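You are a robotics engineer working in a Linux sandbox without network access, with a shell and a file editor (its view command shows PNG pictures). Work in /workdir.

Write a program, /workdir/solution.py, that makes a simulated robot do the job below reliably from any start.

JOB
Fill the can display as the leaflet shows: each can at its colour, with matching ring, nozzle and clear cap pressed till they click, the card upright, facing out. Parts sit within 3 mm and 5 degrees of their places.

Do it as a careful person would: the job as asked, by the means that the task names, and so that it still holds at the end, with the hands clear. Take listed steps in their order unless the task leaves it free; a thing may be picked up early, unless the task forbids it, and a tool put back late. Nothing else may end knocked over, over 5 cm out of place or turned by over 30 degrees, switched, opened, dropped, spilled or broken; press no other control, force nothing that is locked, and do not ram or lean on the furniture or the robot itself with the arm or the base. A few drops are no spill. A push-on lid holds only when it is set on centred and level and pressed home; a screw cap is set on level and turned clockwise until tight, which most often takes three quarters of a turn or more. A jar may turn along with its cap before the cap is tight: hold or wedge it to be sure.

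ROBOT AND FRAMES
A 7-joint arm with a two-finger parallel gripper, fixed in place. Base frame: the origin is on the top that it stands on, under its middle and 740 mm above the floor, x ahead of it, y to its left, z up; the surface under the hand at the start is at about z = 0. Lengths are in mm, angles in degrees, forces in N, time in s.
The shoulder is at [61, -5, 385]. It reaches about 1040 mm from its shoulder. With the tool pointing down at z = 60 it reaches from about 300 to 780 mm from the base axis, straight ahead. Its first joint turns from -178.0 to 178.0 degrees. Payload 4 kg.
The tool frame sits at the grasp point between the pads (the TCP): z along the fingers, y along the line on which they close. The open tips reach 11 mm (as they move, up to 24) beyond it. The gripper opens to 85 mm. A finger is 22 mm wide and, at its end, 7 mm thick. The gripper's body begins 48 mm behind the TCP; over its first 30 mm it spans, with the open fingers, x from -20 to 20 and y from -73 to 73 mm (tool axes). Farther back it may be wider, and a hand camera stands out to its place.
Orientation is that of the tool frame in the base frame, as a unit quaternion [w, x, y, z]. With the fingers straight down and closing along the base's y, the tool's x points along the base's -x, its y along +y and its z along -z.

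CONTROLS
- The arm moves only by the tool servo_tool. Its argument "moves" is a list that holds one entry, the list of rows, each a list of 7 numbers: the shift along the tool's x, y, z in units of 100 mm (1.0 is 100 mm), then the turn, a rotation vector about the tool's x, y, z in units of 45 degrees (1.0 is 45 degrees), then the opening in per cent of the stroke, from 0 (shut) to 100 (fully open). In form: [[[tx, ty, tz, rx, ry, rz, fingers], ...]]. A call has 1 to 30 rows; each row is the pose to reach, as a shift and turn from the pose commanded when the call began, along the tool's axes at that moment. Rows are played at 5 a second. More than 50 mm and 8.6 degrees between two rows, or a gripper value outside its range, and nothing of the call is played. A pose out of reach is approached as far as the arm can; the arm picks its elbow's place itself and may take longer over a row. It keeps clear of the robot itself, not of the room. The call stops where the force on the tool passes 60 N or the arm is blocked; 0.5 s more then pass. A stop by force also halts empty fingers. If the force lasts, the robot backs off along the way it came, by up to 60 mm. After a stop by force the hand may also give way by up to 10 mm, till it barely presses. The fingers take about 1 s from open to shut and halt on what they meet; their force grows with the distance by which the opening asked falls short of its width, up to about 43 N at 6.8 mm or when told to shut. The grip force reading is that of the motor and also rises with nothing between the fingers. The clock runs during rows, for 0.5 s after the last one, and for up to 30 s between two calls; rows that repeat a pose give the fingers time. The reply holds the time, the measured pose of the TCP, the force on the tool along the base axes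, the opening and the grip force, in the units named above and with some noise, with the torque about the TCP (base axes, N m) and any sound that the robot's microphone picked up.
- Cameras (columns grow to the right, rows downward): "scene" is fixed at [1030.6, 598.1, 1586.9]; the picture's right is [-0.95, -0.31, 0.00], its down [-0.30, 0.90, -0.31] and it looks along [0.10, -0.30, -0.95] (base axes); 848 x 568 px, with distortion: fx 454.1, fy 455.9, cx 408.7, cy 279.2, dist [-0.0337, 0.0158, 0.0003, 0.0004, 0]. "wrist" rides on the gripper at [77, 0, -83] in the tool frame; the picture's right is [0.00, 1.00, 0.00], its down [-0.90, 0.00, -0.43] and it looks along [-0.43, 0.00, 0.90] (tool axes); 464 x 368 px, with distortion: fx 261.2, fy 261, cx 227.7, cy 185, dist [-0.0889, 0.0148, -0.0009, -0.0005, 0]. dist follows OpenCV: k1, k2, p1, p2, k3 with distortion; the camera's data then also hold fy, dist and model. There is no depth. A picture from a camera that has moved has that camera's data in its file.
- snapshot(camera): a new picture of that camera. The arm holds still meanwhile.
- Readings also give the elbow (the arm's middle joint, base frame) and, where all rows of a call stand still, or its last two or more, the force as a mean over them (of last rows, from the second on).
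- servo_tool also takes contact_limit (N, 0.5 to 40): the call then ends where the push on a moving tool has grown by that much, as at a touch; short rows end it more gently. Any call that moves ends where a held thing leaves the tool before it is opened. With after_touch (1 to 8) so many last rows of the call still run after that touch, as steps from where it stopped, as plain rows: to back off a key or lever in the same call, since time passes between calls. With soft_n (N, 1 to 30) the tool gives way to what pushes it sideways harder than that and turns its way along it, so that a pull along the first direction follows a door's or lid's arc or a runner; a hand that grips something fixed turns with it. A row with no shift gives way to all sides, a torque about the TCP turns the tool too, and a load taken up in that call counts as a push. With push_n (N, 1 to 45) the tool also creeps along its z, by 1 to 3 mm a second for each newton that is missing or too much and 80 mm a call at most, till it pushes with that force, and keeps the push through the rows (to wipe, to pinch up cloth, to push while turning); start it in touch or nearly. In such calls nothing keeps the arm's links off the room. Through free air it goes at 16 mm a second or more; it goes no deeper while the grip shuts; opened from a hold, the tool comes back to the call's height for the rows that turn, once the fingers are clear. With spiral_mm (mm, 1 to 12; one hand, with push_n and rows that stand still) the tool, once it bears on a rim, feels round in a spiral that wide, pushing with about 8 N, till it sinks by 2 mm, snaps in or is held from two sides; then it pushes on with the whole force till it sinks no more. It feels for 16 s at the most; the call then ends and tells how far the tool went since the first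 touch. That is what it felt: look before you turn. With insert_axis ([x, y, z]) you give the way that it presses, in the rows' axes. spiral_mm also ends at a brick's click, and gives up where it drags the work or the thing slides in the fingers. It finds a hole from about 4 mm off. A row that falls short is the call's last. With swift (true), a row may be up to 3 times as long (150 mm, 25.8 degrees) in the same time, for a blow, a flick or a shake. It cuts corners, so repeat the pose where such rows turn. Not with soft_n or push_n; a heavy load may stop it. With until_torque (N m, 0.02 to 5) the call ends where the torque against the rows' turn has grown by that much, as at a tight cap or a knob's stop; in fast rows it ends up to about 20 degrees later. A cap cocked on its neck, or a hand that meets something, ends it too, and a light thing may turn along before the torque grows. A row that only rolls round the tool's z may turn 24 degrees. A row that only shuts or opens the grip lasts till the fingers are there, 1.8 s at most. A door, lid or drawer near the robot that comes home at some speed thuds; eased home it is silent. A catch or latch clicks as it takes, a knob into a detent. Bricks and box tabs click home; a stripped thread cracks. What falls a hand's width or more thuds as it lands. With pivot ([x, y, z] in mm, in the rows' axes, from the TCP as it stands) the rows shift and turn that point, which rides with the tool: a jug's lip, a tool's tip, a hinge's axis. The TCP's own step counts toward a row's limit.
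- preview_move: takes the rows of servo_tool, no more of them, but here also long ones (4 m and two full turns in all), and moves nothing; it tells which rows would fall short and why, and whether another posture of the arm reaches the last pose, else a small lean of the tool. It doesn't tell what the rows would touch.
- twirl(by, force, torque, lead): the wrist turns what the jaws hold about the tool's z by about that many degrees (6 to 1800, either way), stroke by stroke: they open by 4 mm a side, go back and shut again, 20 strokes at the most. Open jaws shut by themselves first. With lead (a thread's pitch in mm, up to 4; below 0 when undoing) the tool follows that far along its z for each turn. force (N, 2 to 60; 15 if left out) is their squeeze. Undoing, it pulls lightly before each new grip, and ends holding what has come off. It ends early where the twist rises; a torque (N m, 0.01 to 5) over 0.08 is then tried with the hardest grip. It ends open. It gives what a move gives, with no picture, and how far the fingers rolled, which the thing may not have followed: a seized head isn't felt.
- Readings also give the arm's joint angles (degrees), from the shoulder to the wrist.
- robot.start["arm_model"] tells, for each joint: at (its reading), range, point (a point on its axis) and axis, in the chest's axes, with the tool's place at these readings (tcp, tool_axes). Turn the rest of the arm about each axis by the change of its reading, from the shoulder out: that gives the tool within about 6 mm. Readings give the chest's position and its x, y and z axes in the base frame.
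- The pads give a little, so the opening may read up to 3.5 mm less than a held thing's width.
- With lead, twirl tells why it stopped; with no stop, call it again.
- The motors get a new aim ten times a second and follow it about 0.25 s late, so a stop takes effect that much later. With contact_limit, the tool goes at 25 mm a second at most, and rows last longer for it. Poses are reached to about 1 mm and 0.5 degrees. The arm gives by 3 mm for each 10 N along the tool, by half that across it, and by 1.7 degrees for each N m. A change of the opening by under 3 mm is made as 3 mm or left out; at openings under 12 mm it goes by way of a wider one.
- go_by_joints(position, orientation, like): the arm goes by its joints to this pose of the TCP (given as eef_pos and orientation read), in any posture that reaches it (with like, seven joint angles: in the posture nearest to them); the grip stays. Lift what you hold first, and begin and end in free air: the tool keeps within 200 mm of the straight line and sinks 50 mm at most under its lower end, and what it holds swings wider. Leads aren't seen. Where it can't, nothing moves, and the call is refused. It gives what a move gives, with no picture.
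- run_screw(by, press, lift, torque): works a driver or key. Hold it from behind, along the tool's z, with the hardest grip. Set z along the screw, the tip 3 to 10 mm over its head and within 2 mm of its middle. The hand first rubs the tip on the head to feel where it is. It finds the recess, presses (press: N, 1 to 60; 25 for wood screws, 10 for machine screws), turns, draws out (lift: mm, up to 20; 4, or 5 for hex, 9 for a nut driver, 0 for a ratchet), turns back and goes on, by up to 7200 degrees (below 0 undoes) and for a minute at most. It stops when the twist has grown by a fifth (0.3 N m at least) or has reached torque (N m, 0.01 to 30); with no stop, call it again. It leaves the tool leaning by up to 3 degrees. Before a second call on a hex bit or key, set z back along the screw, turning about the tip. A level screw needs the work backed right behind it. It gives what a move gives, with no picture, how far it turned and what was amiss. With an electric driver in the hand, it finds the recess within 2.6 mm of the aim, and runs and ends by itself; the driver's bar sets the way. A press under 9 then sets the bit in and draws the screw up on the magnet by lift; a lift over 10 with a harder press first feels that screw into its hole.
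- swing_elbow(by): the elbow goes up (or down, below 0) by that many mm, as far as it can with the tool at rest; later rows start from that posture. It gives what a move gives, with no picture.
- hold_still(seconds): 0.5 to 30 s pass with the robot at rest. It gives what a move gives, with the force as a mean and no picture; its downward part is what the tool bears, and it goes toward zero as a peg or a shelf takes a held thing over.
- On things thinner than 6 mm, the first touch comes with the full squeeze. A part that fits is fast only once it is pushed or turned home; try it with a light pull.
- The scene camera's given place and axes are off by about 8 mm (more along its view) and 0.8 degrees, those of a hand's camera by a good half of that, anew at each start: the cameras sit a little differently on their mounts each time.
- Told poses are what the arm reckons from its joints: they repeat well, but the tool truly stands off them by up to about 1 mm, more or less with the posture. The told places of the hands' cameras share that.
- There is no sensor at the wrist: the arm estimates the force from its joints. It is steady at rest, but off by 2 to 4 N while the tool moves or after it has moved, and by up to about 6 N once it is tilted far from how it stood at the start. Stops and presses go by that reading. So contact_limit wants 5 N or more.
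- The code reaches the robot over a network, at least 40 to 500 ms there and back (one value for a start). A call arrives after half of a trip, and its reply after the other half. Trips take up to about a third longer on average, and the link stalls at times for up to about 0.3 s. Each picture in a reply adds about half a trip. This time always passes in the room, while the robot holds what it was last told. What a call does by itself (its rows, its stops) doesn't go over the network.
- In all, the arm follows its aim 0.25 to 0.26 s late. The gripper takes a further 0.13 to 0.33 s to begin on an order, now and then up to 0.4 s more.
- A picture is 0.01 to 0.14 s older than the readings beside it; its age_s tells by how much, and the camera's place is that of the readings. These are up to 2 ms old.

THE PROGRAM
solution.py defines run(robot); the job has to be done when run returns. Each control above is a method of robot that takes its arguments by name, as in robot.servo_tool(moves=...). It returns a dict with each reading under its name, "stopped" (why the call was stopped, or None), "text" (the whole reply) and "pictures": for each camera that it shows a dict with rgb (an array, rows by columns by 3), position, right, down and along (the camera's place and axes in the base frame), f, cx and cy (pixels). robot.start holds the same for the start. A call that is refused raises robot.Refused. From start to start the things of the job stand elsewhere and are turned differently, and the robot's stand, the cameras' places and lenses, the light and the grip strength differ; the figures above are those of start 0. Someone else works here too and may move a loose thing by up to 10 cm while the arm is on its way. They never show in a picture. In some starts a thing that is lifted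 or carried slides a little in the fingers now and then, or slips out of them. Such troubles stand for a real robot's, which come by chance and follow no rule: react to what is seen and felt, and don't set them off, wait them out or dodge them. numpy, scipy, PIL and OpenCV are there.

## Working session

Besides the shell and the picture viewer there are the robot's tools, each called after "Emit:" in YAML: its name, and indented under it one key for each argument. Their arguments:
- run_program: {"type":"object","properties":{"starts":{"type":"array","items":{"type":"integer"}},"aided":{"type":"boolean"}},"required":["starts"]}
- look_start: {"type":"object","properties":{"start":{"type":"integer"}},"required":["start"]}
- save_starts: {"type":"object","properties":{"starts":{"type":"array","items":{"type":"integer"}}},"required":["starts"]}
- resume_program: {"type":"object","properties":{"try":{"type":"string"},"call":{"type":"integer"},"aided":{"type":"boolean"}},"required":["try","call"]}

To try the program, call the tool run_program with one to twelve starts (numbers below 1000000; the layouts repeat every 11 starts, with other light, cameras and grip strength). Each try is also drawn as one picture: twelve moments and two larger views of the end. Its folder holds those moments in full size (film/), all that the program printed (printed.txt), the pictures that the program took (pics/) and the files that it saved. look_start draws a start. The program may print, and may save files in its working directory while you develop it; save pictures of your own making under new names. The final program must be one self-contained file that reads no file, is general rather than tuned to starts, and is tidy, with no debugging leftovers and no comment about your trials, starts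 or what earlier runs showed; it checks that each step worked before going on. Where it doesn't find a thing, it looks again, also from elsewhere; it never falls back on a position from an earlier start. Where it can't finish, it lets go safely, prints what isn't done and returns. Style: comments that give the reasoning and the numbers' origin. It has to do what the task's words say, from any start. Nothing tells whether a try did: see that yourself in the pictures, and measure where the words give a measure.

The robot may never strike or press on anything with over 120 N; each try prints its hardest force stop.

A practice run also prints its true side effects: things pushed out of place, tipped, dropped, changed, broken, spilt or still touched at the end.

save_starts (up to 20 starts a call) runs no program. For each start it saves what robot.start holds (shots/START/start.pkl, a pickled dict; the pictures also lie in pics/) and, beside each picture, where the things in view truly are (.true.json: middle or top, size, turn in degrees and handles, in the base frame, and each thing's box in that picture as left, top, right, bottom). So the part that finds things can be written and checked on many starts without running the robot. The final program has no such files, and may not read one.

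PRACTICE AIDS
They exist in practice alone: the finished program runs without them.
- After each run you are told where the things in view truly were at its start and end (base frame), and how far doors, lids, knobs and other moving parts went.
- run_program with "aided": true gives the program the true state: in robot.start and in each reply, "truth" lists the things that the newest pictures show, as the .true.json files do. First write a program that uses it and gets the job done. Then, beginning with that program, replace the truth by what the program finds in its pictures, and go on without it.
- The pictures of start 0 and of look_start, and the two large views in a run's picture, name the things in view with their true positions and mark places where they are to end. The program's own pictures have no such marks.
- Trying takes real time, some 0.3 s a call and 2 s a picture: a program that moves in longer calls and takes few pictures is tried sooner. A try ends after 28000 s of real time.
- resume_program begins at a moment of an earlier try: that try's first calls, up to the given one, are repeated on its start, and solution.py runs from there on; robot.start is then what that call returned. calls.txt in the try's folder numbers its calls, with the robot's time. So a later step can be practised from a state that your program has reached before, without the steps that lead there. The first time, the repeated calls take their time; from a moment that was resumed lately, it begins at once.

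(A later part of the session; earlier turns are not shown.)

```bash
        card.T = on_surface([*card.T[:2, 3], floor], np.degrees(np.arctan2(card.T[1, 0], card.T[0, 0])))
        held, firmness = grips(card)
        facing = pose(axes=about(Z, 180 * ((inv(card.T) @ arm.T)[1, 1] < 0)))
        upright = [i for i in np.argsort(firmness) if held[i, 2, 2] < -.999][0]
        relative = facing @ inv(held[upright])
        arm.reach(card.T @ relative, 1)
        self.scene.fit([card], [arm.look()], [3, 0, 0, 0, 0, 0], card.T[:3, :3])
        arm.reach(card.T @ relative)
        arm.take(card)
        arm.rise(60)

    def insert(self, part, in_holder, first_view):
        arm, scene, views = self.arm, self.scene, [first_view]
        clicks, lift = arm.clicks, (part.entry + 5) * Z
        for peck in PECKS:
            arm.reach(shifted(self.hand_for(scene.home(part) @ in_holder), lift), 1.5)
            views.append(arm.look())
            self.check_grip(views[-1])
            if not self.check_display(views, part.pocket):
                arm.rise(HOVER)
                return self.deliver(part)
            # A touch may shift the holder, so only the next picture counts after it.
            views, home = [], scene.home(part)
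            tool = shifted(self.hand_for(home @ in_holder), home[:3, :2] @ peck)
            arm.reach(shifted(tool, lift), .3)
            arm.feel(shifted(tool, -6 * Z))
            gap = arm.T[2, 3] - tool[2, 3]
            if arm.clicks > clicks or gap < part.engaged and (not part.snaps or arm.press(22)):
                return self.leave(part)
            if arm.T[2, 3] - tool[2, 3] < min(part.engaged, 5):
                return self.leave(part, pressed=False)
            arm.rise(lift[2] - gap)
        arm.rise(HOVER)
        raise Trouble(f'the {part.name} does not go in')

    def leave(self, part, pressed=True):
        """Let go of a part that is in its place, and make sure that it is."""
        arm, scene = self.arm, self.scene
        arm.release()
        part.T = scene.home(part)
        arm.rise(max(part.top - arm.T[2, 3] + 45, 50))
        if not pressed and not self.press_home(part):
            raise Trouble(f'the {part.name} did not click')
        part.seated = True
        views = [arm.look()]
        self.check_display(views, part.pocket)
        if not part.snaps and scene.gone(part, views):
            part.seated = False
            raise Trouble(f'the {part.name} did not stay in its place')

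    def press_home(self, part):
        """A weak grip slides on a part before it clicks; then the fingertips press on its top instead."""
        arm = self.arm
        opening = 25 if isinstance(part, Ring) else 0       # astride the valve cup, or together
        arm.fingers(opening)
        heading = np.degrees(np.arctan2(arm.T[1, 1], arm.T[0, 1])) - 90
        tool = pose(part.T[:3, 3] + (part.height + fingertip(opening)) * Z, downward(heading))
        clicks = arm.clicks
        arm.reach(shifted(tool, 30 * Z), 1)
        arm.reach(shifted(tool, 12 * Z))
        arm.feel(shifted(tool, -4 * Z))
        clicked = arm.clicks > clicks or arm.press(35)
        arm.rise(50)
        arm.fingers(STROKE)
        return clicked

    # -- the whole

    def fit_part(self, part):
        for _ in range(7):
            try:
                if not self.arm.load:
                    self.pick(part)
                self.deliver(part)
            except Trouble as trouble:
                print(f'{trouble}; trying again')
            if part.seated:
                return
        raise Trouble(f'the {part.name} could not be fitted')

    def fill(self):
        scene = self.scene
        self.survey()
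        for kind in (Can, Ring, Nozzle, Cap, Card):
            # The nearest first, since the hand leans over them to reach the farther ones.
            parts = sorted((p for p in scene.parts if isinstance(p, kind)),
                           key=lambda p: np.inf if p.T is None else norm((p.centre - SHOULDER)[:2]))
            for part, pocket in zip(parts, COLOURS):
                if kind in (Nozzle, Cap):
                    part.pocket = pocket
                self.fit_part(part)


def run(robot):
    job = Job(robot)
    try:
        job.fill()
    except Trouble as trouble:
        print(f'Stopped: {trouble}.')
    left = [part.name for part in job.scene.parts if not part.seated]
    print('Not done: ' + ', '.join(left) + '.' if left else 'The display is filled.')
E
python - <<'E'
def sub(f,a,b):
    s=open('src/'+f).read(); assert s.count(a)>=1,(f,a); open('src/'+f,'w').write(s.replace(a,b))
sub('a_geometry.py','import itertools','import copy\nimport itertools')
sub('b_things.py',"""        self.pocket = colour
""","""        self.pocket, self.last_seen, self.shunned = colour, None, []
""")
sub('b_things.py',"""    @property
    def seat(self):
        return pose([POCKET_X[self.pocket], 18, self.seat_z])
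""","""    @property
    def seat(self):
        return pose([POCKET_X[self.pocket], 18, self.seat_z])

    def balls(self):
        \"\"\"The part as balls (x, y, z, radius), for carrying it past other things.\"\"\"
        radius = self.width / 2 if self.round else 8
        x, z = grid([0] if self.round else np.linspace(-48, 48, 5),
                    np.linspace(radius * .7, self.height - radius * .7, 4))
        return np.c_[x, 0 * x, z, np.full(len(x), radius * 1.15)]
""")
sub('b_things.py',"holds, wall = (84, 60, 35), (2, 100)","holds, wall, bearing = (84, 60, 35), (2, 100), 28")
sub('b_things.py',"holds, wall = (6,), (0, 11)","holds, wall, bearing = (6,), (0, 11), 9")
sub('b_things.py',"holds, wall = (9,), (0, 15.5)","holds, wall, bearing = (9,), (0, 15.5), 12")
sub('b_things.py',"holds, wall = (28, 20), (0, 37)","holds, wall, bearing = (28, 20), (0, 37), 22")
sub('b_things.py',"holds, wall = (59,), (0, 65)","holds, wall, bearing = (59,), (0, 65), 12")
sub('b_things.py',"between which pads can bear on it.\n","between which pads can bear on it.\n    bearing: how much of that makes a firm grip.\n")
sub('d_vision.py',"""    def soft(self, blur):""","""    def shows(self, place, within):
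        return norm(place - self.T[:3, 3]) < within and bool(sample(self.unhidden(), self.pixels(place[None]))[0])

    def soft(self, blur):""")
sub('e_scene.py',"""    def inside_table(""","""    def home(self, part):
        \"\"\"Where a part belongs: in the holder, or on its can as that really stands in its pocket.\"\"\"
        T = self.holder.T @ part.seat
        for can in self.stack(part.pocket)[:1]:
            T[:2, 3] = can.T[:2, 3]
        return T

    def inside_table(""")
sub('e_scene.py',"""    def best_start(""","""    def gone(self, thing, views):
        \"\"\"Whether the last of the views that has a clear sight of a thing's place shows it empty.\"\"\"
        for view in views[::-1]:
            present, visible = self.presence(thing, [view])
            if visible > .6 and thing.shows_from(view.T[:3, 3]):
                return present < PRESENT * .6
        return False

    def best_start(""")
sub('b_things.py',"""    def skin(self):
        \"\"\"Points whose""","""    def shows_from(self, eye):
        return norm(eye - self.centre) < 400

    def skin(self):
        \"\"\"Points whose""")
sub('b_things.py',"""    def paint(self, eyes):
        return np.hstack""","""    def shows_from(self, eye):
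        # From straight above, the shoulder hides the label.
        return super().shows_from(eye) and norm(apply(inv(self.T), eye[None])[0, :2]) > 65

    def paint(self, eyes):
        return np.hstack""")
sub('e_scene.py',"def locate(self, part, views, place, within):","def locate(self, part, views, place, within, guess=None):")
sub('e_scene.py',"""for start in starts[1:]]
""","""for start in starts[1:]] + ([] if guess is None else [guess])
""")
sub('e_scene.py',"""    def report_candidate(""","""    def find_all(self, parts, views):
        for name in dict.fromkeys(part.name for part in parts):
            self.find(next(part for part in parts if part.name == name), views)

    def report_candidate(""")
sub('h_job.py',"views[1:] if scene.gone else views","views")
E
python t1.py 0 1 2 3 4 5 6 7 8 9 10 11 | sed -E "s/'[a-z ]*(ring|cap|nozzle) \[[-0-4. ]*[-0-9. ]*\] dt-?[0-9]* dy0',? ?//g" | cut -c1-330
```

```text
0 tint [ -4.4 -11.7] leaf [312.  111.5] 0.74 off [ 5.6 -0.7  6. ] [array([216., 300.]), array([184., 253.])] t 28.0 lost ['blue can'] ['blue can MISSING', ]
1 tint [ -6.7 -12.2] leaf [ 494.4 -120.7] 0.89 off [ 0.2 -2.4  1. ] [array([302., 215.]), array([253., 185.])] t 31.0 lost [] []
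2 tint [ -7.4 -10.1] leaf [475.4 -90.7] 0.93 off [ 0.6 -1.7 -0. ] [array([304., 216.]), array([253., 195.])] t 27.0 lost [] []
3 tint [ -4.4 -13.8] leaf [413.4  15.1] 0.89 off [ -1.6  -3.1 -12.5] [array([304., 217.]), array([254., 185.])] t 28.0 lost ['blue can'] ['yellow can [ 2.4  1.9 -0.5] dt0 dy0', 'blue can MISSING', ]
4 tint [ -8.7 -13. ] leaf [461.2 -86.9] 0.94 off [ 1.1 -0.3  0.6] [array([302., 215.]), array([253., 184.])] t 25.0 lost ['blue can'] ['blue can MISSING', ]
5 tint [ -3.4 -10.5] leaf [459.6 -52.6] 0.72 off [ 2.  -2.7  1.5] [array([302., 215.]), array([254., 186.])] t 27.0 lost ['blue can'] ['blue can MISSING', ]
6 tint [-6.8 -8.7] leaf [189.7 388.7] 0.49 off [-3.  -1.4  3.1] [array([303., 213.]), array([185., 253.])] t 20.0 lost [] []
7 tint [-4.7 -9.1] leaf [183.1 366.5] 0.92 off [2.2 0.6 3.6] [array([303., 216.]), array([188., 253.])] t 23.0 lost [] ['red can [-0.7  0.  -2.5] dt6 dy0', ]
8 tint [ -5.6 -14.5] leaf [511.8 -85.8] 0.37 off [ 3.3  2.9 -0.2] [array([304., 217.]), array([255., 185.])] t 28.0 lost [] []
9 tint [ -4.2 -13.2] leaf [445.6 -66.2] 0.85 off [-1.5 -0.5 -1.1] [array([302., 213.]), array([253., 185.])] t 26.0 lost ['blue can'] ['blue can MISSING', ]
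10 tint [ -4.5 -14. ] leaf [376.1 103.7] 0.60 off [-3.6 -0.4  0.8] [array([184., 253.]), array([215., 302.])] t 29.0 lost ['blue can'] ['blue can MISSING', ]
11 tint [ -0.2 -13.2] leaf [317.9 103. ] 0.91 off [  2.1  -2.3 -11.4] [array([213., 303.]), array([185., 253.])] t 28.0 lost [] []
```

```bash
cd /workdir; ls; ls my my/src runs; wc my/src/*.py
```

```text
my
pics
runs
shots
solution.py
start0
my:
D0.npy
D4.npy
a.png
b.png
base.py
build.py
c1.py
c2.py
c3.py
c4.py
core0.py
kin0.py
lay.py
m1.py
m2.py
off.py
s0.png
scenes.png
sol.py
src
stats.py
t1.py
t2.py
t3.py
util.py
v1.py
wrists.png

my/src:
a_geometry.py
b_things.py
c_armmodel.py
d_vision.py
e_scene.py
f_arm.py
g_plan.py
h_job.py

runs:
002_start1
003_start4
004_start4
005_start4
006_start0
007_start0
008_start0
008_start1
008_start10
008_start11
008_start2
008_start3
008_start4
008_start5
008_start6
008_start7
008_start8
008_start9
009_start5
010_start11
   81   366  2776 my/src/a_geometry.py
  214  1258  8670 my/src/b_things.py
   90   748  4643 my/src/c_armmodel.py
  184  1199  9222 my/src/d_vision.py
  294  2004 15822 my/src/e_scene.py
  206  1225 10041 my/src/f_arm.py
  165  1136  9001 my/src/g_plan.py
  343  1736 15512 my/src/h_job.py
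 1577  9672 75687 total
```

```bash
cd /workdir; cat my/src/a_*.py my/src/b_*.py my/build.py
```

```text
"""Fill the can display: cans, rings, nozzles, caps and last the card, in the leaflet's order.

Everything is found with the wrist camera, by laying the outlines of known shapes over its
pictures. Lengths are in mm, angles in degrees, forces in N; poses are 4x4 matrices in the base
frame, and most functions take whole stacks of them at once.
"""
import copy
import itertools

import cv2
import numpy as np
from numpy.linalg import inv, norm
from scipy.spatial.transform import Rotation

X, Y, Z = np.eye(3)
RANDOM = np.random.default_rng(0)


class Trouble(Exception):
    """A step did not work out; the message says which."""


# ---------------------------------------------------------------------------------- geometry

def pose(place=(0, 0, 0), axes=np.eye(3)):
    place, axes = np.asarray(place, float), np.asarray(axes, float)
    T = np.zeros(np.broadcast_shapes(place.shape[:-1], axes.shape[:-2]) + (4, 4))
    T[..., :3, :3], T[..., :3, 3], T[..., 3, 3] = axes, place, 1
    return T


def spin(vector):
    """The rotation matrix of a rotation vector."""
    vector = np.asarray(vector, float)
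    axes = Rotation.from_rotvec(vector.reshape(-1, 3), degrees=True).as_matrix()
    return axes.reshape(vector.shape[:-1] + (3, 3))


def about(axis, angle):
    return spin(np.multiply.outer(angle, axis))


def turn_between(A, B):
    """The rotation vector from pose A to pose B, in A's axes."""
    return Rotation.from_matrix(A[:3, :3].T @ B[:3, :3]).as_rotvec(degrees=True)


def downward(heading, lean=0):
    """Tool axes with the fingers down and the camera looking towards the heading. The lean
    swings the fingers that way too, about the line on which they close."""
    return about(Z, heading) @ about(-Y, lean) @ np.diag([-1., 1, -1])


def apply(T, points):
    return points @ np.swapaxes(T[..., :3, :3], -1, -2) + T[..., None, :3, 3]


def shifted(T, by):
    return pose(T[..., :3, 3] + by, T[..., :3, :3])


def angle_from_up(direction):
    return np.degrees(np.arccos(np.clip(direction[..., 2], -1, 1)))


def grid(*values):
    """All combinations of the given values, as one flat array for each of them."""
    return [a.ravel() for a in np.meshgrid(*values, indexing='ij')]


def climb(score, spread, x, rounds, tries):
    """Maximise a score of stacked vectors by the cross-entropy method: try a random cloud round x,
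    move to its best sixth and take that sixth's shape for the next cloud."""
    shape = np.diag(spread)
    for _ in range(rounds):
        steps = RANDOM.standard_normal((tries, len(x))) @ shape
        steps[0] = 0
        best = steps[np.argsort(-score(x + steps))[:tries // 6]]
        x = x + best.mean(0)
        shape = np.linalg.qr(np.vstack([best * .85 / len(best) ** .5, shape * .4]), mode='r')
    return x


# ------------------------------------------------------------------------------------ things
# All sizes were measured in close pictures, to about 0.3 mm. An outline is a list of
# (points, cue): a line that runs anticlockwise round a region as the eye sees it, and the cue
# (see View.edges) by which that region stands out. Eyes are given in the thing's own frame.

COLOURS = ('red', 'yellow', 'green', 'blue')
POCKET_X = dict(zip(COLOURS, (-108, -36, 36, 108)))


def rectangle(x, y, length, width, z, steps):
    corners = np.array([[-1, -1], [1, -1], [1, 1], [-1, 1], [-1, -1]]) * [length, width] / 2
    sides = [np.linspace(*corners[i:i + 2], steps[i % 2], endpoint=False) for i in range(4)]
    line = np.vstack(sides + [corners[:1]]) + [x, y]
    return np.c_[line, np.full(len(line), z)]


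def cylindrical(radius, angle, z):
    return np.stack(np.broadcast_arrays(radius * np.cos(angle), radius * np.sin(angle), z), -1)


def arc(eyes, radius, z, half=180, steps=16):
    """That part of a circle round the axis which lies within half degrees of the eye's side."""
    angles = np.radians(np.linspace(-half, half, steps + 1))
    return cylindrical(radius, np.arctan2(eyes[:, 1:2], eyes[:, :1]) + angles, z)


def sleeve(eyes, r0, z0, r1, z1, ends=True):
    """The outline of a cone's wall from z0 to z1, with or without its end faces."""
    height = eyes[:, 2:]
    off_axis = np.hypot(eyes[:, :1], eyes[:, 1:2]) + 1e-9
    half = np.arccos(np.clip((r0 + (r1 - r0) * (height - z0) / (z1 - z0)) / off_axis, -1, 1))
    # An end face that is in view is bounded by its far arc, a hidden one by its near arc.
    low = 2 * half - 2 * np.pi * (ends & (height < z0))
    high = 2 * np.pi * (ends & (height > z1)) - 2 * half
    along, up = np.arange(12) / 12, np.arange(3) / 3
    angle = np.hstack([low * along - half, half + 0 * up, high * along + half, 0 * up - half, -half])
    level = np.r_[0 * along, up, 1 + 0 * along, 1 - up, 0]
    return cylindrical(r0 + (r1 - r0) * level, np.arctan2(eyes[:, 1:2], eyes[:, :1]) + angle,
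                       z0 + (z1 - z0) * level)


class Thing:
    """A rigid box or cylinder. Its frame T lies in the middle of its underside, z up through it."""
    round = False
    seated = False

    def __init__(self, name, T=None, size=None, colour=None):
        self.name, self.T, self.colour = name, T, colour
        self.size = np.array(size or self.size, float)
        self.width, self.height = self.size[1:]

    @property
    def centre(self):
        return self.T[:3, 3] + self.T[:3, 2] * self.height / 2

    @property
    def top(self):
        return apply(self.T, self.skin())[:, 2].max()

    def shows_from(self, eye):
        return norm(eye - self.centre) < 400

    def skin(self):
        """Points whose hull is the thing."""
        if self.round:
            angle, z = grid(np.radians(np.arange(0, 360, 22.5)), [0, self.height])
            return cylindrical(self.width / 2, angle, z)
        return np.stack(grid(np.linspace(-.5, .5, 7), np.linspace(-.5, .5, 3), [0, 1]), -1) * self.size

    def beyond(self, x, y, z):
        """How far points in its own frame lie outside each of its pairs of faces."""
        ends = abs(z - self.height / 2) - self.height / 2
        if self.round:
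            return np.hypot(x, y) - self.width / 2, ends
        return abs(x) - self.size[0] / 2, abs(y) - self.width / 2, ends

    def distance(self, points, T=None):
        local = apply(inv(self.T if T is None else T), points)
        beyond = np.array(self.beyond(*np.moveaxis(local, -1, 0)))
        return norm(np.maximum(beyond, 0), axis=0) + np.minimum(beyond.max(0), 0)


class Holder(Thing):
    size = (300, 105, 30)

    def outline(self, eyes):
        patches = [(rectangle(x, -21, 48, 18, 30.3, (4, 2)), colour) for colour, x in POCKET_X.items()]
        return patches + [(rectangle(0, 0, 300, 105, 30, (16, 6)), 'any')]


class Leaflet(Thing):
    """An A3 sheet that leans back by 30 degrees over a foot plate; T lies under its lower edge."""
    size = (422, 195, 268)
    SHEET = pose([0, 0, 7], about(X, 59.5))

    def outline(self, eyes):
        return [(apply(self.SHEET, rectangle(0, 150.5, 421, 301, 0, (10, 7))), 'paper')]

    def skin(self):
        x, y = grid(np.linspace(-213, 213, 15), np.linspace(0, 1, 11))
        return np.vstack([apply(self.SHEET, np.c_[x, 304 * y, 0 * y]), np.c_[x, self.width * y, 0 * y]])

    def beyond(self, x, y, z):
        return abs(x) - 211, y - self.width, z - self.height, (z - 7) * .508 - y * .862


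class Part(Thing):
    """A thing to be fitted.

    seat: its place in the holder's frame.   entry: the height over that seat where it meets its mate.
    engaged: resting no higher over the seat than this, it is in.   snaps: it needs a push.
    holds: heights for the grip, best first.   wall: the heights between which pads can bear on it.
    bearing: how much of that makes a firm grip.
    """
    round = True
    snaps = True

    def __init__(self, kind, colour=None):
        super().__init__(f'{colour} {kind}' if colour else kind, colour=colour)
        self.pocket, self.last_seen, self.shunned = colour, None, []
        self.pivot = 41 if kind == 'can' else self.height / 2       # the middle of what shows best

    @property
    def seat(self):
        return pose([POCKET_X[self.pocket], 18, self.seat_z])

    def balls(self):
        """The part as balls (x, y, z, radius), for carrying it past other things."""
        radius = self.width / 2 if self.round else 8
        x, z = grid([0] if self.round else np.linspace(-48, 48, 5),
                    np.linspace(radius * .7, self.height - radius * .7, 4))
        return np.c_[x, 0 * x, z, np.full(len(x), radius * 1.15)]


class Can(Part):
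    size = (45, 45, 125)
    seat_z, entry, engaged, snaps = 8, 22, 10, False
    holds, wall, bearing = (84, 60, 35), (2, 100), 28

    def outline(self, eyes):
        lowest = self.entry if self.seated else 3
        return [(sleeve(eyes, 22.5, lowest, 22.5, 79, ends=False), self.colour),    # the label
                (arc(eyes, 22.5, 96.5, 60, 6), 'bright'),                           # over its black band
                (sleeve(eyes, 22.5, 79, 22.5, 101)[:, 12:], 'any'),                 # the shoulder
                (arc(eyes, 10.7, 117.8, steps=12), 'any')]                          # the valve cup

    def shows_from(self, eye):
        # From straight above, the shoulder hides the label.
        return super().shows_from(eye) and norm(apply(inv(self.T), eye[None])[0, :2]) > 65

    def paint(self, eyes):
        return np.hstack([arc(eyes, 22.5, z, 50, 4) for z in (28, 40, 52, 64, 74)])

    def skin(self):
        body = super().skin()
        return np.vstack([body * [1, 1, 104 / 125], body * [.5, .5, 1]])

    def beyond(self, x, y, z):
        # The last face cuts the corner off between the shoulder and the valve.
        return (*super().beyond(x, y, z), (np.hypot(x, y) - 22.5) * .8 + (z - 104) * .6)


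class Ring(Part):
    size = (39, 39, 12)
    seat_z, entry, engaged = 112.5, 21, 7
    holds, wall, bearing = (6,), (0, 11), 9

    def outline(self, eyes):
        near_end = 12. * (eyes[:, 2:] > 6)
        return [(sleeve(eyes, 19.2, 0, 18.3, 11.2), self.colour),
                (arc(eyes, 11.5, near_end), 'any'),
                (arc(eyes, 19.2 - near_end * .08, near_end * .95, 60, 6), 'any')]

    def paint(self, eyes):
        return arc(eyes, 15, 12. * (eyes[:, 2:] > 6))


class Nozzle(Part):
    size = (14.8, 14.8, 16)
    seat_z, entry, engaged = 126, 7.5, 12
    holds, wall, bearing = (9,), (0, 15.5), 12

    def outline(self, eyes):
        body = sleeve(eyes, 7.5, 0, 7.5, 15.5)
        return [(body, 'white'), (body, 'any'), (arc(eyes, 7.2, 16. * (eyes[:, 2:] > 8), 80, 6), 'any')]


class Cap(Part):
    size = (46.4, 46.4, 39)
    seat_z, entry, engaged = 108.5, 34, 8
    holds, wall, bearing = (28, 20), (0, 37), 22

    def outline(self, eyes):
        return [(sleeve(eyes, 23.1, 0, 23.1, 37.5), 'clear'),
                (arc(eyes, 21.8, 39. * (eyes[:, 2:] > 20), 70, 6), 'any')]


class Card(Part):
    """Its printed, purple face looks along its -y; the back and the edges are white."""
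    size = (110, 4, 65)
    round = False
    seat_z, entry, engaged, snaps = 18, 12, 5, False
    holds, wall, bearing = (59,), (0, 65), 12

    @property
    def seat(self):
        return pose([0, -40, self.seat_z])

    def outline(self, eyes):
        face = rectangle(0, 32.5, 110, 65, 2, (6, 4))[:, [0, 2, 1]]
        side = np.sign(eyes[:, None, 1:2]) * [1, 1, 0] + Z
        return [(rectangle(0, 0, 110, 4.4, 65, (8, 1)), 'white'), (face * side, 'any')]
import glob,sys
fs=sorted(glob.glob('/workdir/my/src/[a-y]_*.py')); s=''.join(open(f).read() for f in fs)
open('/workdir/my/sol.py','w').write(s)
if len(sys.argv)>1:
    if sys.argv[1]!='final': s+='\n\n'+''.join(open(f'/workdir/my/src/z_{n}.py').read() for n in sys.argv[1:])
    open('/workdir/solution.py','w').write(s)
```

```bash
cd /workdir; cat my/src/c_*.py my/src/d_*.py
```

```text
# ------------------------------------------------------------------------- the arm as a model
# Links and ranges are those of robot.start['arm_model'], set out for the arm standing straight up.

SHOULDER = np.array([60, 0, 384.8])
UPPER_ARM, FOREARM, WRIST_TO_TCP = 420.8, 314.4, 309.5
JOINT_AXES = (Z, Y, -Z, Y, -Z, Y, -Z)
# The second joint stays forward, since the robot's mast stands behind the shoulder.
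JOINT_LOW = np.array([-170, -8, -170, 8, -168, -112, -168])
JOINT_HIGH = np.array([170, 122, 170, 141, 168, 112, 168])
CAMERA = pose([77, 0, -83.7], about(-Y, 25.5) @ about(Z, 90))
# The plate that carries the arm, with the round foot under it, and the arm's first link.
ROBOT = [Thing('stand', pose([30, 45, 0]), (240, 350, 100)), Thing('column', pose([60, 0, 0]), (96, 96, 440))]


def forward(joints):
    """The tool's pose, and the places of the elbow and the wrist."""
    axes, chain = np.eye(3), []
    for i, axis in enumerate(JOINT_AXES):
        axes = axes @ about(axis, joints[..., i])
        chain.append(axes[..., 2])
    elbow = SHOULDER + UPPER_ARM * chain[1]
    wrist = elbow + FOREARM * chain[3]
    return pose(wrist + WRIST_TO_TCP * chain[5], axes @ about(Z, 180)), elbow, wrist


def postures(T):
    """The two sets of joint angles (the wrist bent either way) that reach a pose with the elbow
    straight up, or NaN. They stand along the last axis but one."""
    x, y, z = np.moveaxis(T[..., :3, 3] - WRIST_TO_TCP * T[..., :3, 2] - SHOULDER, -1, 0)
    cosine = (x * x + y * y + z * z - UPPER_ARM ** 2 - FOREARM ** 2) / (2 * UPPER_ARM * FOREARM)
    bend = np.arccos(np.clip(cosine, -1, 1))
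    pitch = np.arctan2(np.hypot(x, y), z) - np.arctan2(np.sin(bend), UPPER_ARM / FOREARM + np.cos(bend))
    swing, pitch, bend = np.degrees([np.arctan2(y, x), pitch, bend])
    rest = about(-Y, pitch + bend) @ about(-Z, swing) @ T[..., :3, :3] @ about(Z, 180)
    twist = -np.degrees(np.arctan2(rest[..., 1, 2], rest[..., 0, 2]))
    roll = -np.degrees(np.arctan2(rest[..., 2, 1], -rest[..., 2, 0]))
    one = np.stack([swing, pitch, 0 * x, bend, twist, angle_from_up(rest[..., 2]), roll], -1)
    both = np.stack([one, one * [1, 1, 1, 1, 1, -1, 1] + [0, 0, 0, 0, 180, 0, 180]], -2)
    both = (both + 180) % 360 - 180
    both[((both < JOINT_LOW) | (both > JOINT_HIGH)).any(-1)] = np.nan
    return both


def strain(joints):
    """A cost for postures near a joint's end or a singularity, where straight moves and the force
    estimate go wrong. About 1 is worth avoiding; unreachable is infinite."""
    to_end = np.minimum(joints - JOINT_LOW, JOINT_HIGH - joints)
    cost = (np.maximum(1 - to_end / [20, 12, 20, 16, 40, 15, 40], 0) ** 2).sum(-1) * 2
    cost += np.maximum(1 - abs(joints[..., 5]) / 20, 0) + abs(joints[..., [4, 6]]).sum(-1) / 600
    return np.nan_to_num(cost, nan=np.inf, posinf=np.inf)


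def easiest(T):
    """The least strained posture for each pose, and its strain."""
    both = postures(T)
    cost = strain(both)
    return np.take_along_axis(both, cost.argmin(-1)[..., None, None], -2)[..., 0, :], cost.min(-1)


def knuckle(opening):
    """The y and z of a finger's inner joint: it rides on a 57.5 mm link from (13.2, -77.5) and lies
    7.5 mm outside the pad. The fingertip is 44.5 mm further along z."""
    y = opening / 2 + 7.5
    return y, (57.5 ** 2 - (y - 13.2) ** 2) ** .5 - 77.5


def fingertip(opening):
    return knuckle(opening)[1] + 44.5


def hand_balls(opening, pads=True):
    """The hand as balls (x, y, z, radius) in the tool frame."""
    y, z = knuckle(opening)
    swing = np.arctan2(z + 77.5, y - 13.2) - np.radians(55)
    elbow = np.array([30.6, -83.5]) + 31.7 * np.array([np.cos(swing), np.sin(swing)])
    joint = np.array([y + 18, z - 6.5])
    finger = [(x, *p, 8) for p in np.linspace(joint, elbow, 5) for x in (-5.5, 5.5)]
    finger += [(x, *p, 6) for p in np.linspace([y, z], [13.2, -77.5], 3)[:2] for x in (-13.5, 0, 13.5)]
    finger += [(x, y + 8, z + 2, 8) for x in (-5.5, 5.5)]
    if pads:
        finger += [(x, y - 7.5 + r, z + dz, r) for r, dz in ((3.5, 41), (4, 33), (5.5, 24), (6.5, 14))
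                   for x in (r - 11, 0, 11 - r)]
    finger = np.array(finger)
    body = [(0, -22, -72, 22), (0, 22, -72, 22), (0, 0, -72, 24), (0, -48, -85, 16), (0, 48, -85, 16),
            (0, 0, -100, 40), (0, 0, -130, 42), (0, 0, -165, 47), (0, 0, -210, 47), (0, 0, -260, 50),
            (-38, 0, -102, 26), (82, 0, -101, 22), (58, 0, -115, 20),        # plug and camera
            (56, -26, -153, 28), (56, 26, -153, 28)]                         # the arm's own camera bar
    return np.vstack([finger, finger * [1, -1, 1, 1], body])


# ------------------------------------------------------------------------------------ vision

# Weights on red, green and blue by which each tint rises into a thing, scaled so that a good edge
# gives about 0.5. A clear cap only makes what lies behind it a little bluer.
TINTS = {'red': (1, -.7, -.3), 'yellow': (.6, .6, -1.2), 'green': (-.9, 1.5, -.6),
         'blue': (-.6, -.4, 1), 'clear': (0, -4, 4), 'white': (0, -1.5, 1.5), 'paper': (1.5, -1.5, 0)}
BLURS = np.array([.8, 1.4, 2.5, 4.5])


def sample(image, pixels):
    flat = np.clip(pixels, -9, 999).astype(np.float32).reshape(-1, pixels.shape[-2], 2)
    values = cv2.remap(image, flat, None, cv2.INTER_LINEAR, borderMode=cv2.BORDER_CONSTANT)
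    return values.reshape(pixels.shape[:-1] + image.shape[2:])


class Camera:
    """What is learnt about the wrist camera: its true pose in its told one, and how the table's
    green comes out in it, as log(red / green) and log(blue / green)."""

    def __init__(self):
        self.offset = np.eye(4)
        self.table_tint = np.array([-.06, -.13])


class View:
    """One picture of the wrist camera."""

    def __init__(self, camera, picture, opening):
        self.camera, self.opening, self.rgb = camera, opening, picture['rgb']
        axes = Rotation.from_matrix(np.array([picture[k] for k in ('right', 'down', 'along')]).T)
        self.told = pose(picture['position'], axes.as_matrix())
        self.tool = self.told @ inv(CAMERA)
        self.focal = np.array([picture['f'], picture.get('fy', picture['f'])])
        self.middle = np.array([picture['cx'], picture['cy']])
        self.distortion = picture.get('dist', (0,) * 5)
        self.level = float(np.median(self.rgb[:len(self.rgb) * 5 // 8])) + 1
        self.blurred, self.held = {}, []

    @property
    def T(self):
        return self.told @ self.camera.offset

    def project(self, points):
        """Pixels of points that are given in the camera's frame."""
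        depth = np.maximum(points[..., 2], 1)
        x, y = points[..., 0] / depth, points[..., 1] / depth
        k1, k2, p1, p2, k3 = self.distortion
        r2 = np.minimum(x * x + y * y, 3)
        k = 1 + r2 * (k1 + r2 * (k2 + r2 * k3)) + 2 * (p1 * y + p2 * x)
        return np.stack([x * k + p2 * r2, y * k + p1 * r2], -1) * self.focal + self.middle

    def pixels(self, points):
        return self.project(apply(inv(self.T), points))

    def shows(self, place, within):
        return norm(place - self.T[:3, 3]) < within and bool(sample(self.unhidden(), self.pixels(place[None]))[0])

    def soft(self, blur):
        """The picture blurred, and scaled so that the median of its part above the fingers is 1."""
        if blur not in self.blurred:
            self.blurred[blur] = cv2.GaussianBlur(np.float32(self.rgb / self.level), (0, 0), blur)
        return self.blurred[blur]

    def blur_for(self, thing, mm):
        pixels = mm * self.focal[0] / norm(thing.centre - self.T[:3, 3])
        return BLURS[abs(BLURS - pixels).argmin()]

    def unhidden(self, things=()):
        """1 for the pixels that neither the hand nor any of these things covers, else 0."""
        mask = np.zeros(self.rgb.shape[:2], np.uint8)
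        mask[4:-4, 4:-4] = 1
        balls = hand_balls(self.opening)
        centres = apply(inv(self.T) @ self.tool, balls[:, :3])
        for centre, pixel, radius in zip(centres, self.project(centres), balls[:, 3]):
            if radius < 10 and centre[2] > 20:
                size = (radius + 1.5) * self.focal[0] / centre[2] + 2
                cv2.circle(mask, pixel.round().astype(int), int(size), 0, -1)
        for thing in things:
            points = apply(inv(self.T) @ thing.T, thing.skin())
            points = points[points[:, 2] > 10]
            if len(points) > 2:
                hull = cv2.convexHull(self.project(points).clip(-3000, 3000).round().astype(np.int32))
                cv2.fillConvexPoly(mask, hull, 0)
                cv2.polylines(mask, [hull], True, 0, 4)
        return mask

    def edges(self, cue, inner, outer, blur):
        """How strongly the cue rises from the outer to the inner pixels. Tints are compared
        cross-wise, not as ratios: shadows then count for nothing, and yet the measure is linear in
        the mix of two colours, so that it peaks right on a blurred edge."""
        a, b = sample(self.soft(blur), inner), sample(self.soft(blur), outer)
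        light_a, light_b = a.mean(-1), b.mean(-1)
        light = light_a - light_b
        tint = a * light_b[..., None] - b * light_a[..., None]
        if cue == 'bright':
            return light
        if cue == 'any':
            return np.sqrt(2 * (tint * tint).sum(-1) + light * light / 4)
        return tint @ np.float32(TINTS[cue]) + light * .4 * (cue in ('white', 'paper'))

    def trace(self, thing, poses, blur, mask, steady=False):
        """For the pieces of a thing's outline at poses in the camera's frame: the cue, its strength,
        the pieces' lengths in pixels and whether they show. When steady, the first pose settles the
        last two for all, so that no pose gains by creeping out of cover or towards the camera."""
        eyes = -(poses[:, None, :3, 3] @ poses[:, :3, :3])[:, 0]
        for line, cue in thing.outline(eyes):
            pixels = np.float32(self.project(apply(poses, line)))
            step, middle = np.diff(pixels, axis=1), (pixels[:, 1:] + pixels[:, :-1]) / 2
            length = np.hypot(step[..., 0], step[..., 1]) + 1e-6
            inward = step[..., ::-1] * np.float32([blur, -blur]) / length[..., None]
            rows = slice(1 if steady else None)
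            yield (cue, self.edges(cue, middle + inward, middle - inward, blur),
                   np.minimum(length[rows], 25), sample(mask, middle[rows]))

    def match(self, *how):
        """How well the outline lies on edges. Through asinh, a miss costs its square near an edge
        whatever the contrast, and a piece that finds no edge costs a bounded amount."""
        return sum((np.arcsinh(strength / .08) * length * shows).sum(1)
                   for _, strength, length, shows in self.trace(*how))

    def tints(self, points):
        """At these places: log(red / green) and log(blue / green) less the table's, and the light."""
        rgb = (sample(self.soft(BLURS[0]), self.pixels(points)) * self.level + 8) / 255
        return (np.log(rgb[..., 0] / rgb[..., 1]) - self.camera.table_tint[0],
                np.log(rgb[..., 2] / rgb[..., 1]) - self.camera.table_tint[1], rgb.mean(-1))


def peak(value, middle, width):
    return np.exp(-.5 * ((value - middle) / width) ** 2)


def likeness(kind, red, blue, light):
    """How much charts of View.tints look like a kind of surface, from 0 to about 1. The middles and
    widths are those of the tints of each surface, in light and in shade."""
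    def over_surroundings(chart, scale):
        # A median keeps the boards' edges, so they don't stand out as a blur would make them.
        levels = np.uint8(np.clip(chart * scale + 128, 0, 255))
        return (np.float32(levels) - cv2.medianBlur(levels, 31)) / scale

    if kind in COLOURS:
        hue = np.degrees(np.arctan2(blue - .04, red - .1))
        middle, width, grey = {'red': (-3, 25, .25), 'yellow': (-80, 18, .33), 'green': (-135, 25, .25),
                               'blue': (130, 30, .18)}[kind]
        strong = np.clip((np.hypot(blue - .04, red - .1) - grey) / .2, 0, 1)
        return strong * peak((hue - middle + 180) % 360, 180, width)
    if kind == 'table':
        return peak(red, 0, .045) * peak(blue, 0, .06) * (light > .2) * (light < .88)
    if kind == 'wood':
        return peak(red, .27, .11) * peak(blue, -.23, .09)
    if kind == 'white':
        return np.clip(over_surroundings(np.log(light) + blue, 100) / .4, 0, 1) * peak(blue, .04, .15)
    return np.clip(over_surroundings(blue, 300) / .05, -.5, 1)


def chart_points(z, middle=(430, 50), half=(660, 930), step=3):
    """A level grid of places. By default it spans all that the arm can reach."""
    x, y = np.meshgrid(*(np.arange(m - h, m + h, step) for m, h in zip(middle, half)), indexing='ij')
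    return np.stack([x, y, np.full(x.shape, float(z))], -1)


def chart(views, kind, points, hidden_by=()):
    """The likeness of places to a kind of surface, as a mean over the views that show them. Only
    what really lies at the grid's height falls on the same place in all views."""
    total, weight = np.zeros((2,) + points.shape[:2])
    for view in views:
        shows = sample(view.unhidden(hidden_by), view.pixels(points))
        if shows.any():
            nearness = shows * (500 / norm(points - view.T[:3, 3], axis=-1)) ** 2
            total += nearness * likeness(kind, *view.tints(points))
            weight += nearness
    return total / (weight + .15)


def summits(values, points, blur, floor, count):
    """The places of the highest local maxima of a chart."""
    values = cv2.GaussianBlur(values, (0, 0), blur / (points[1, 0, 0] - points[0, 0, 0]))
    found = (values == cv2.dilate(values, np.ones((7, 7)))) & (values > floor)
    return points[found][np.argsort(-values[found])[:count]]


def on_surface(places, yaws):
    return pose(places, about(Z, yaws))
```

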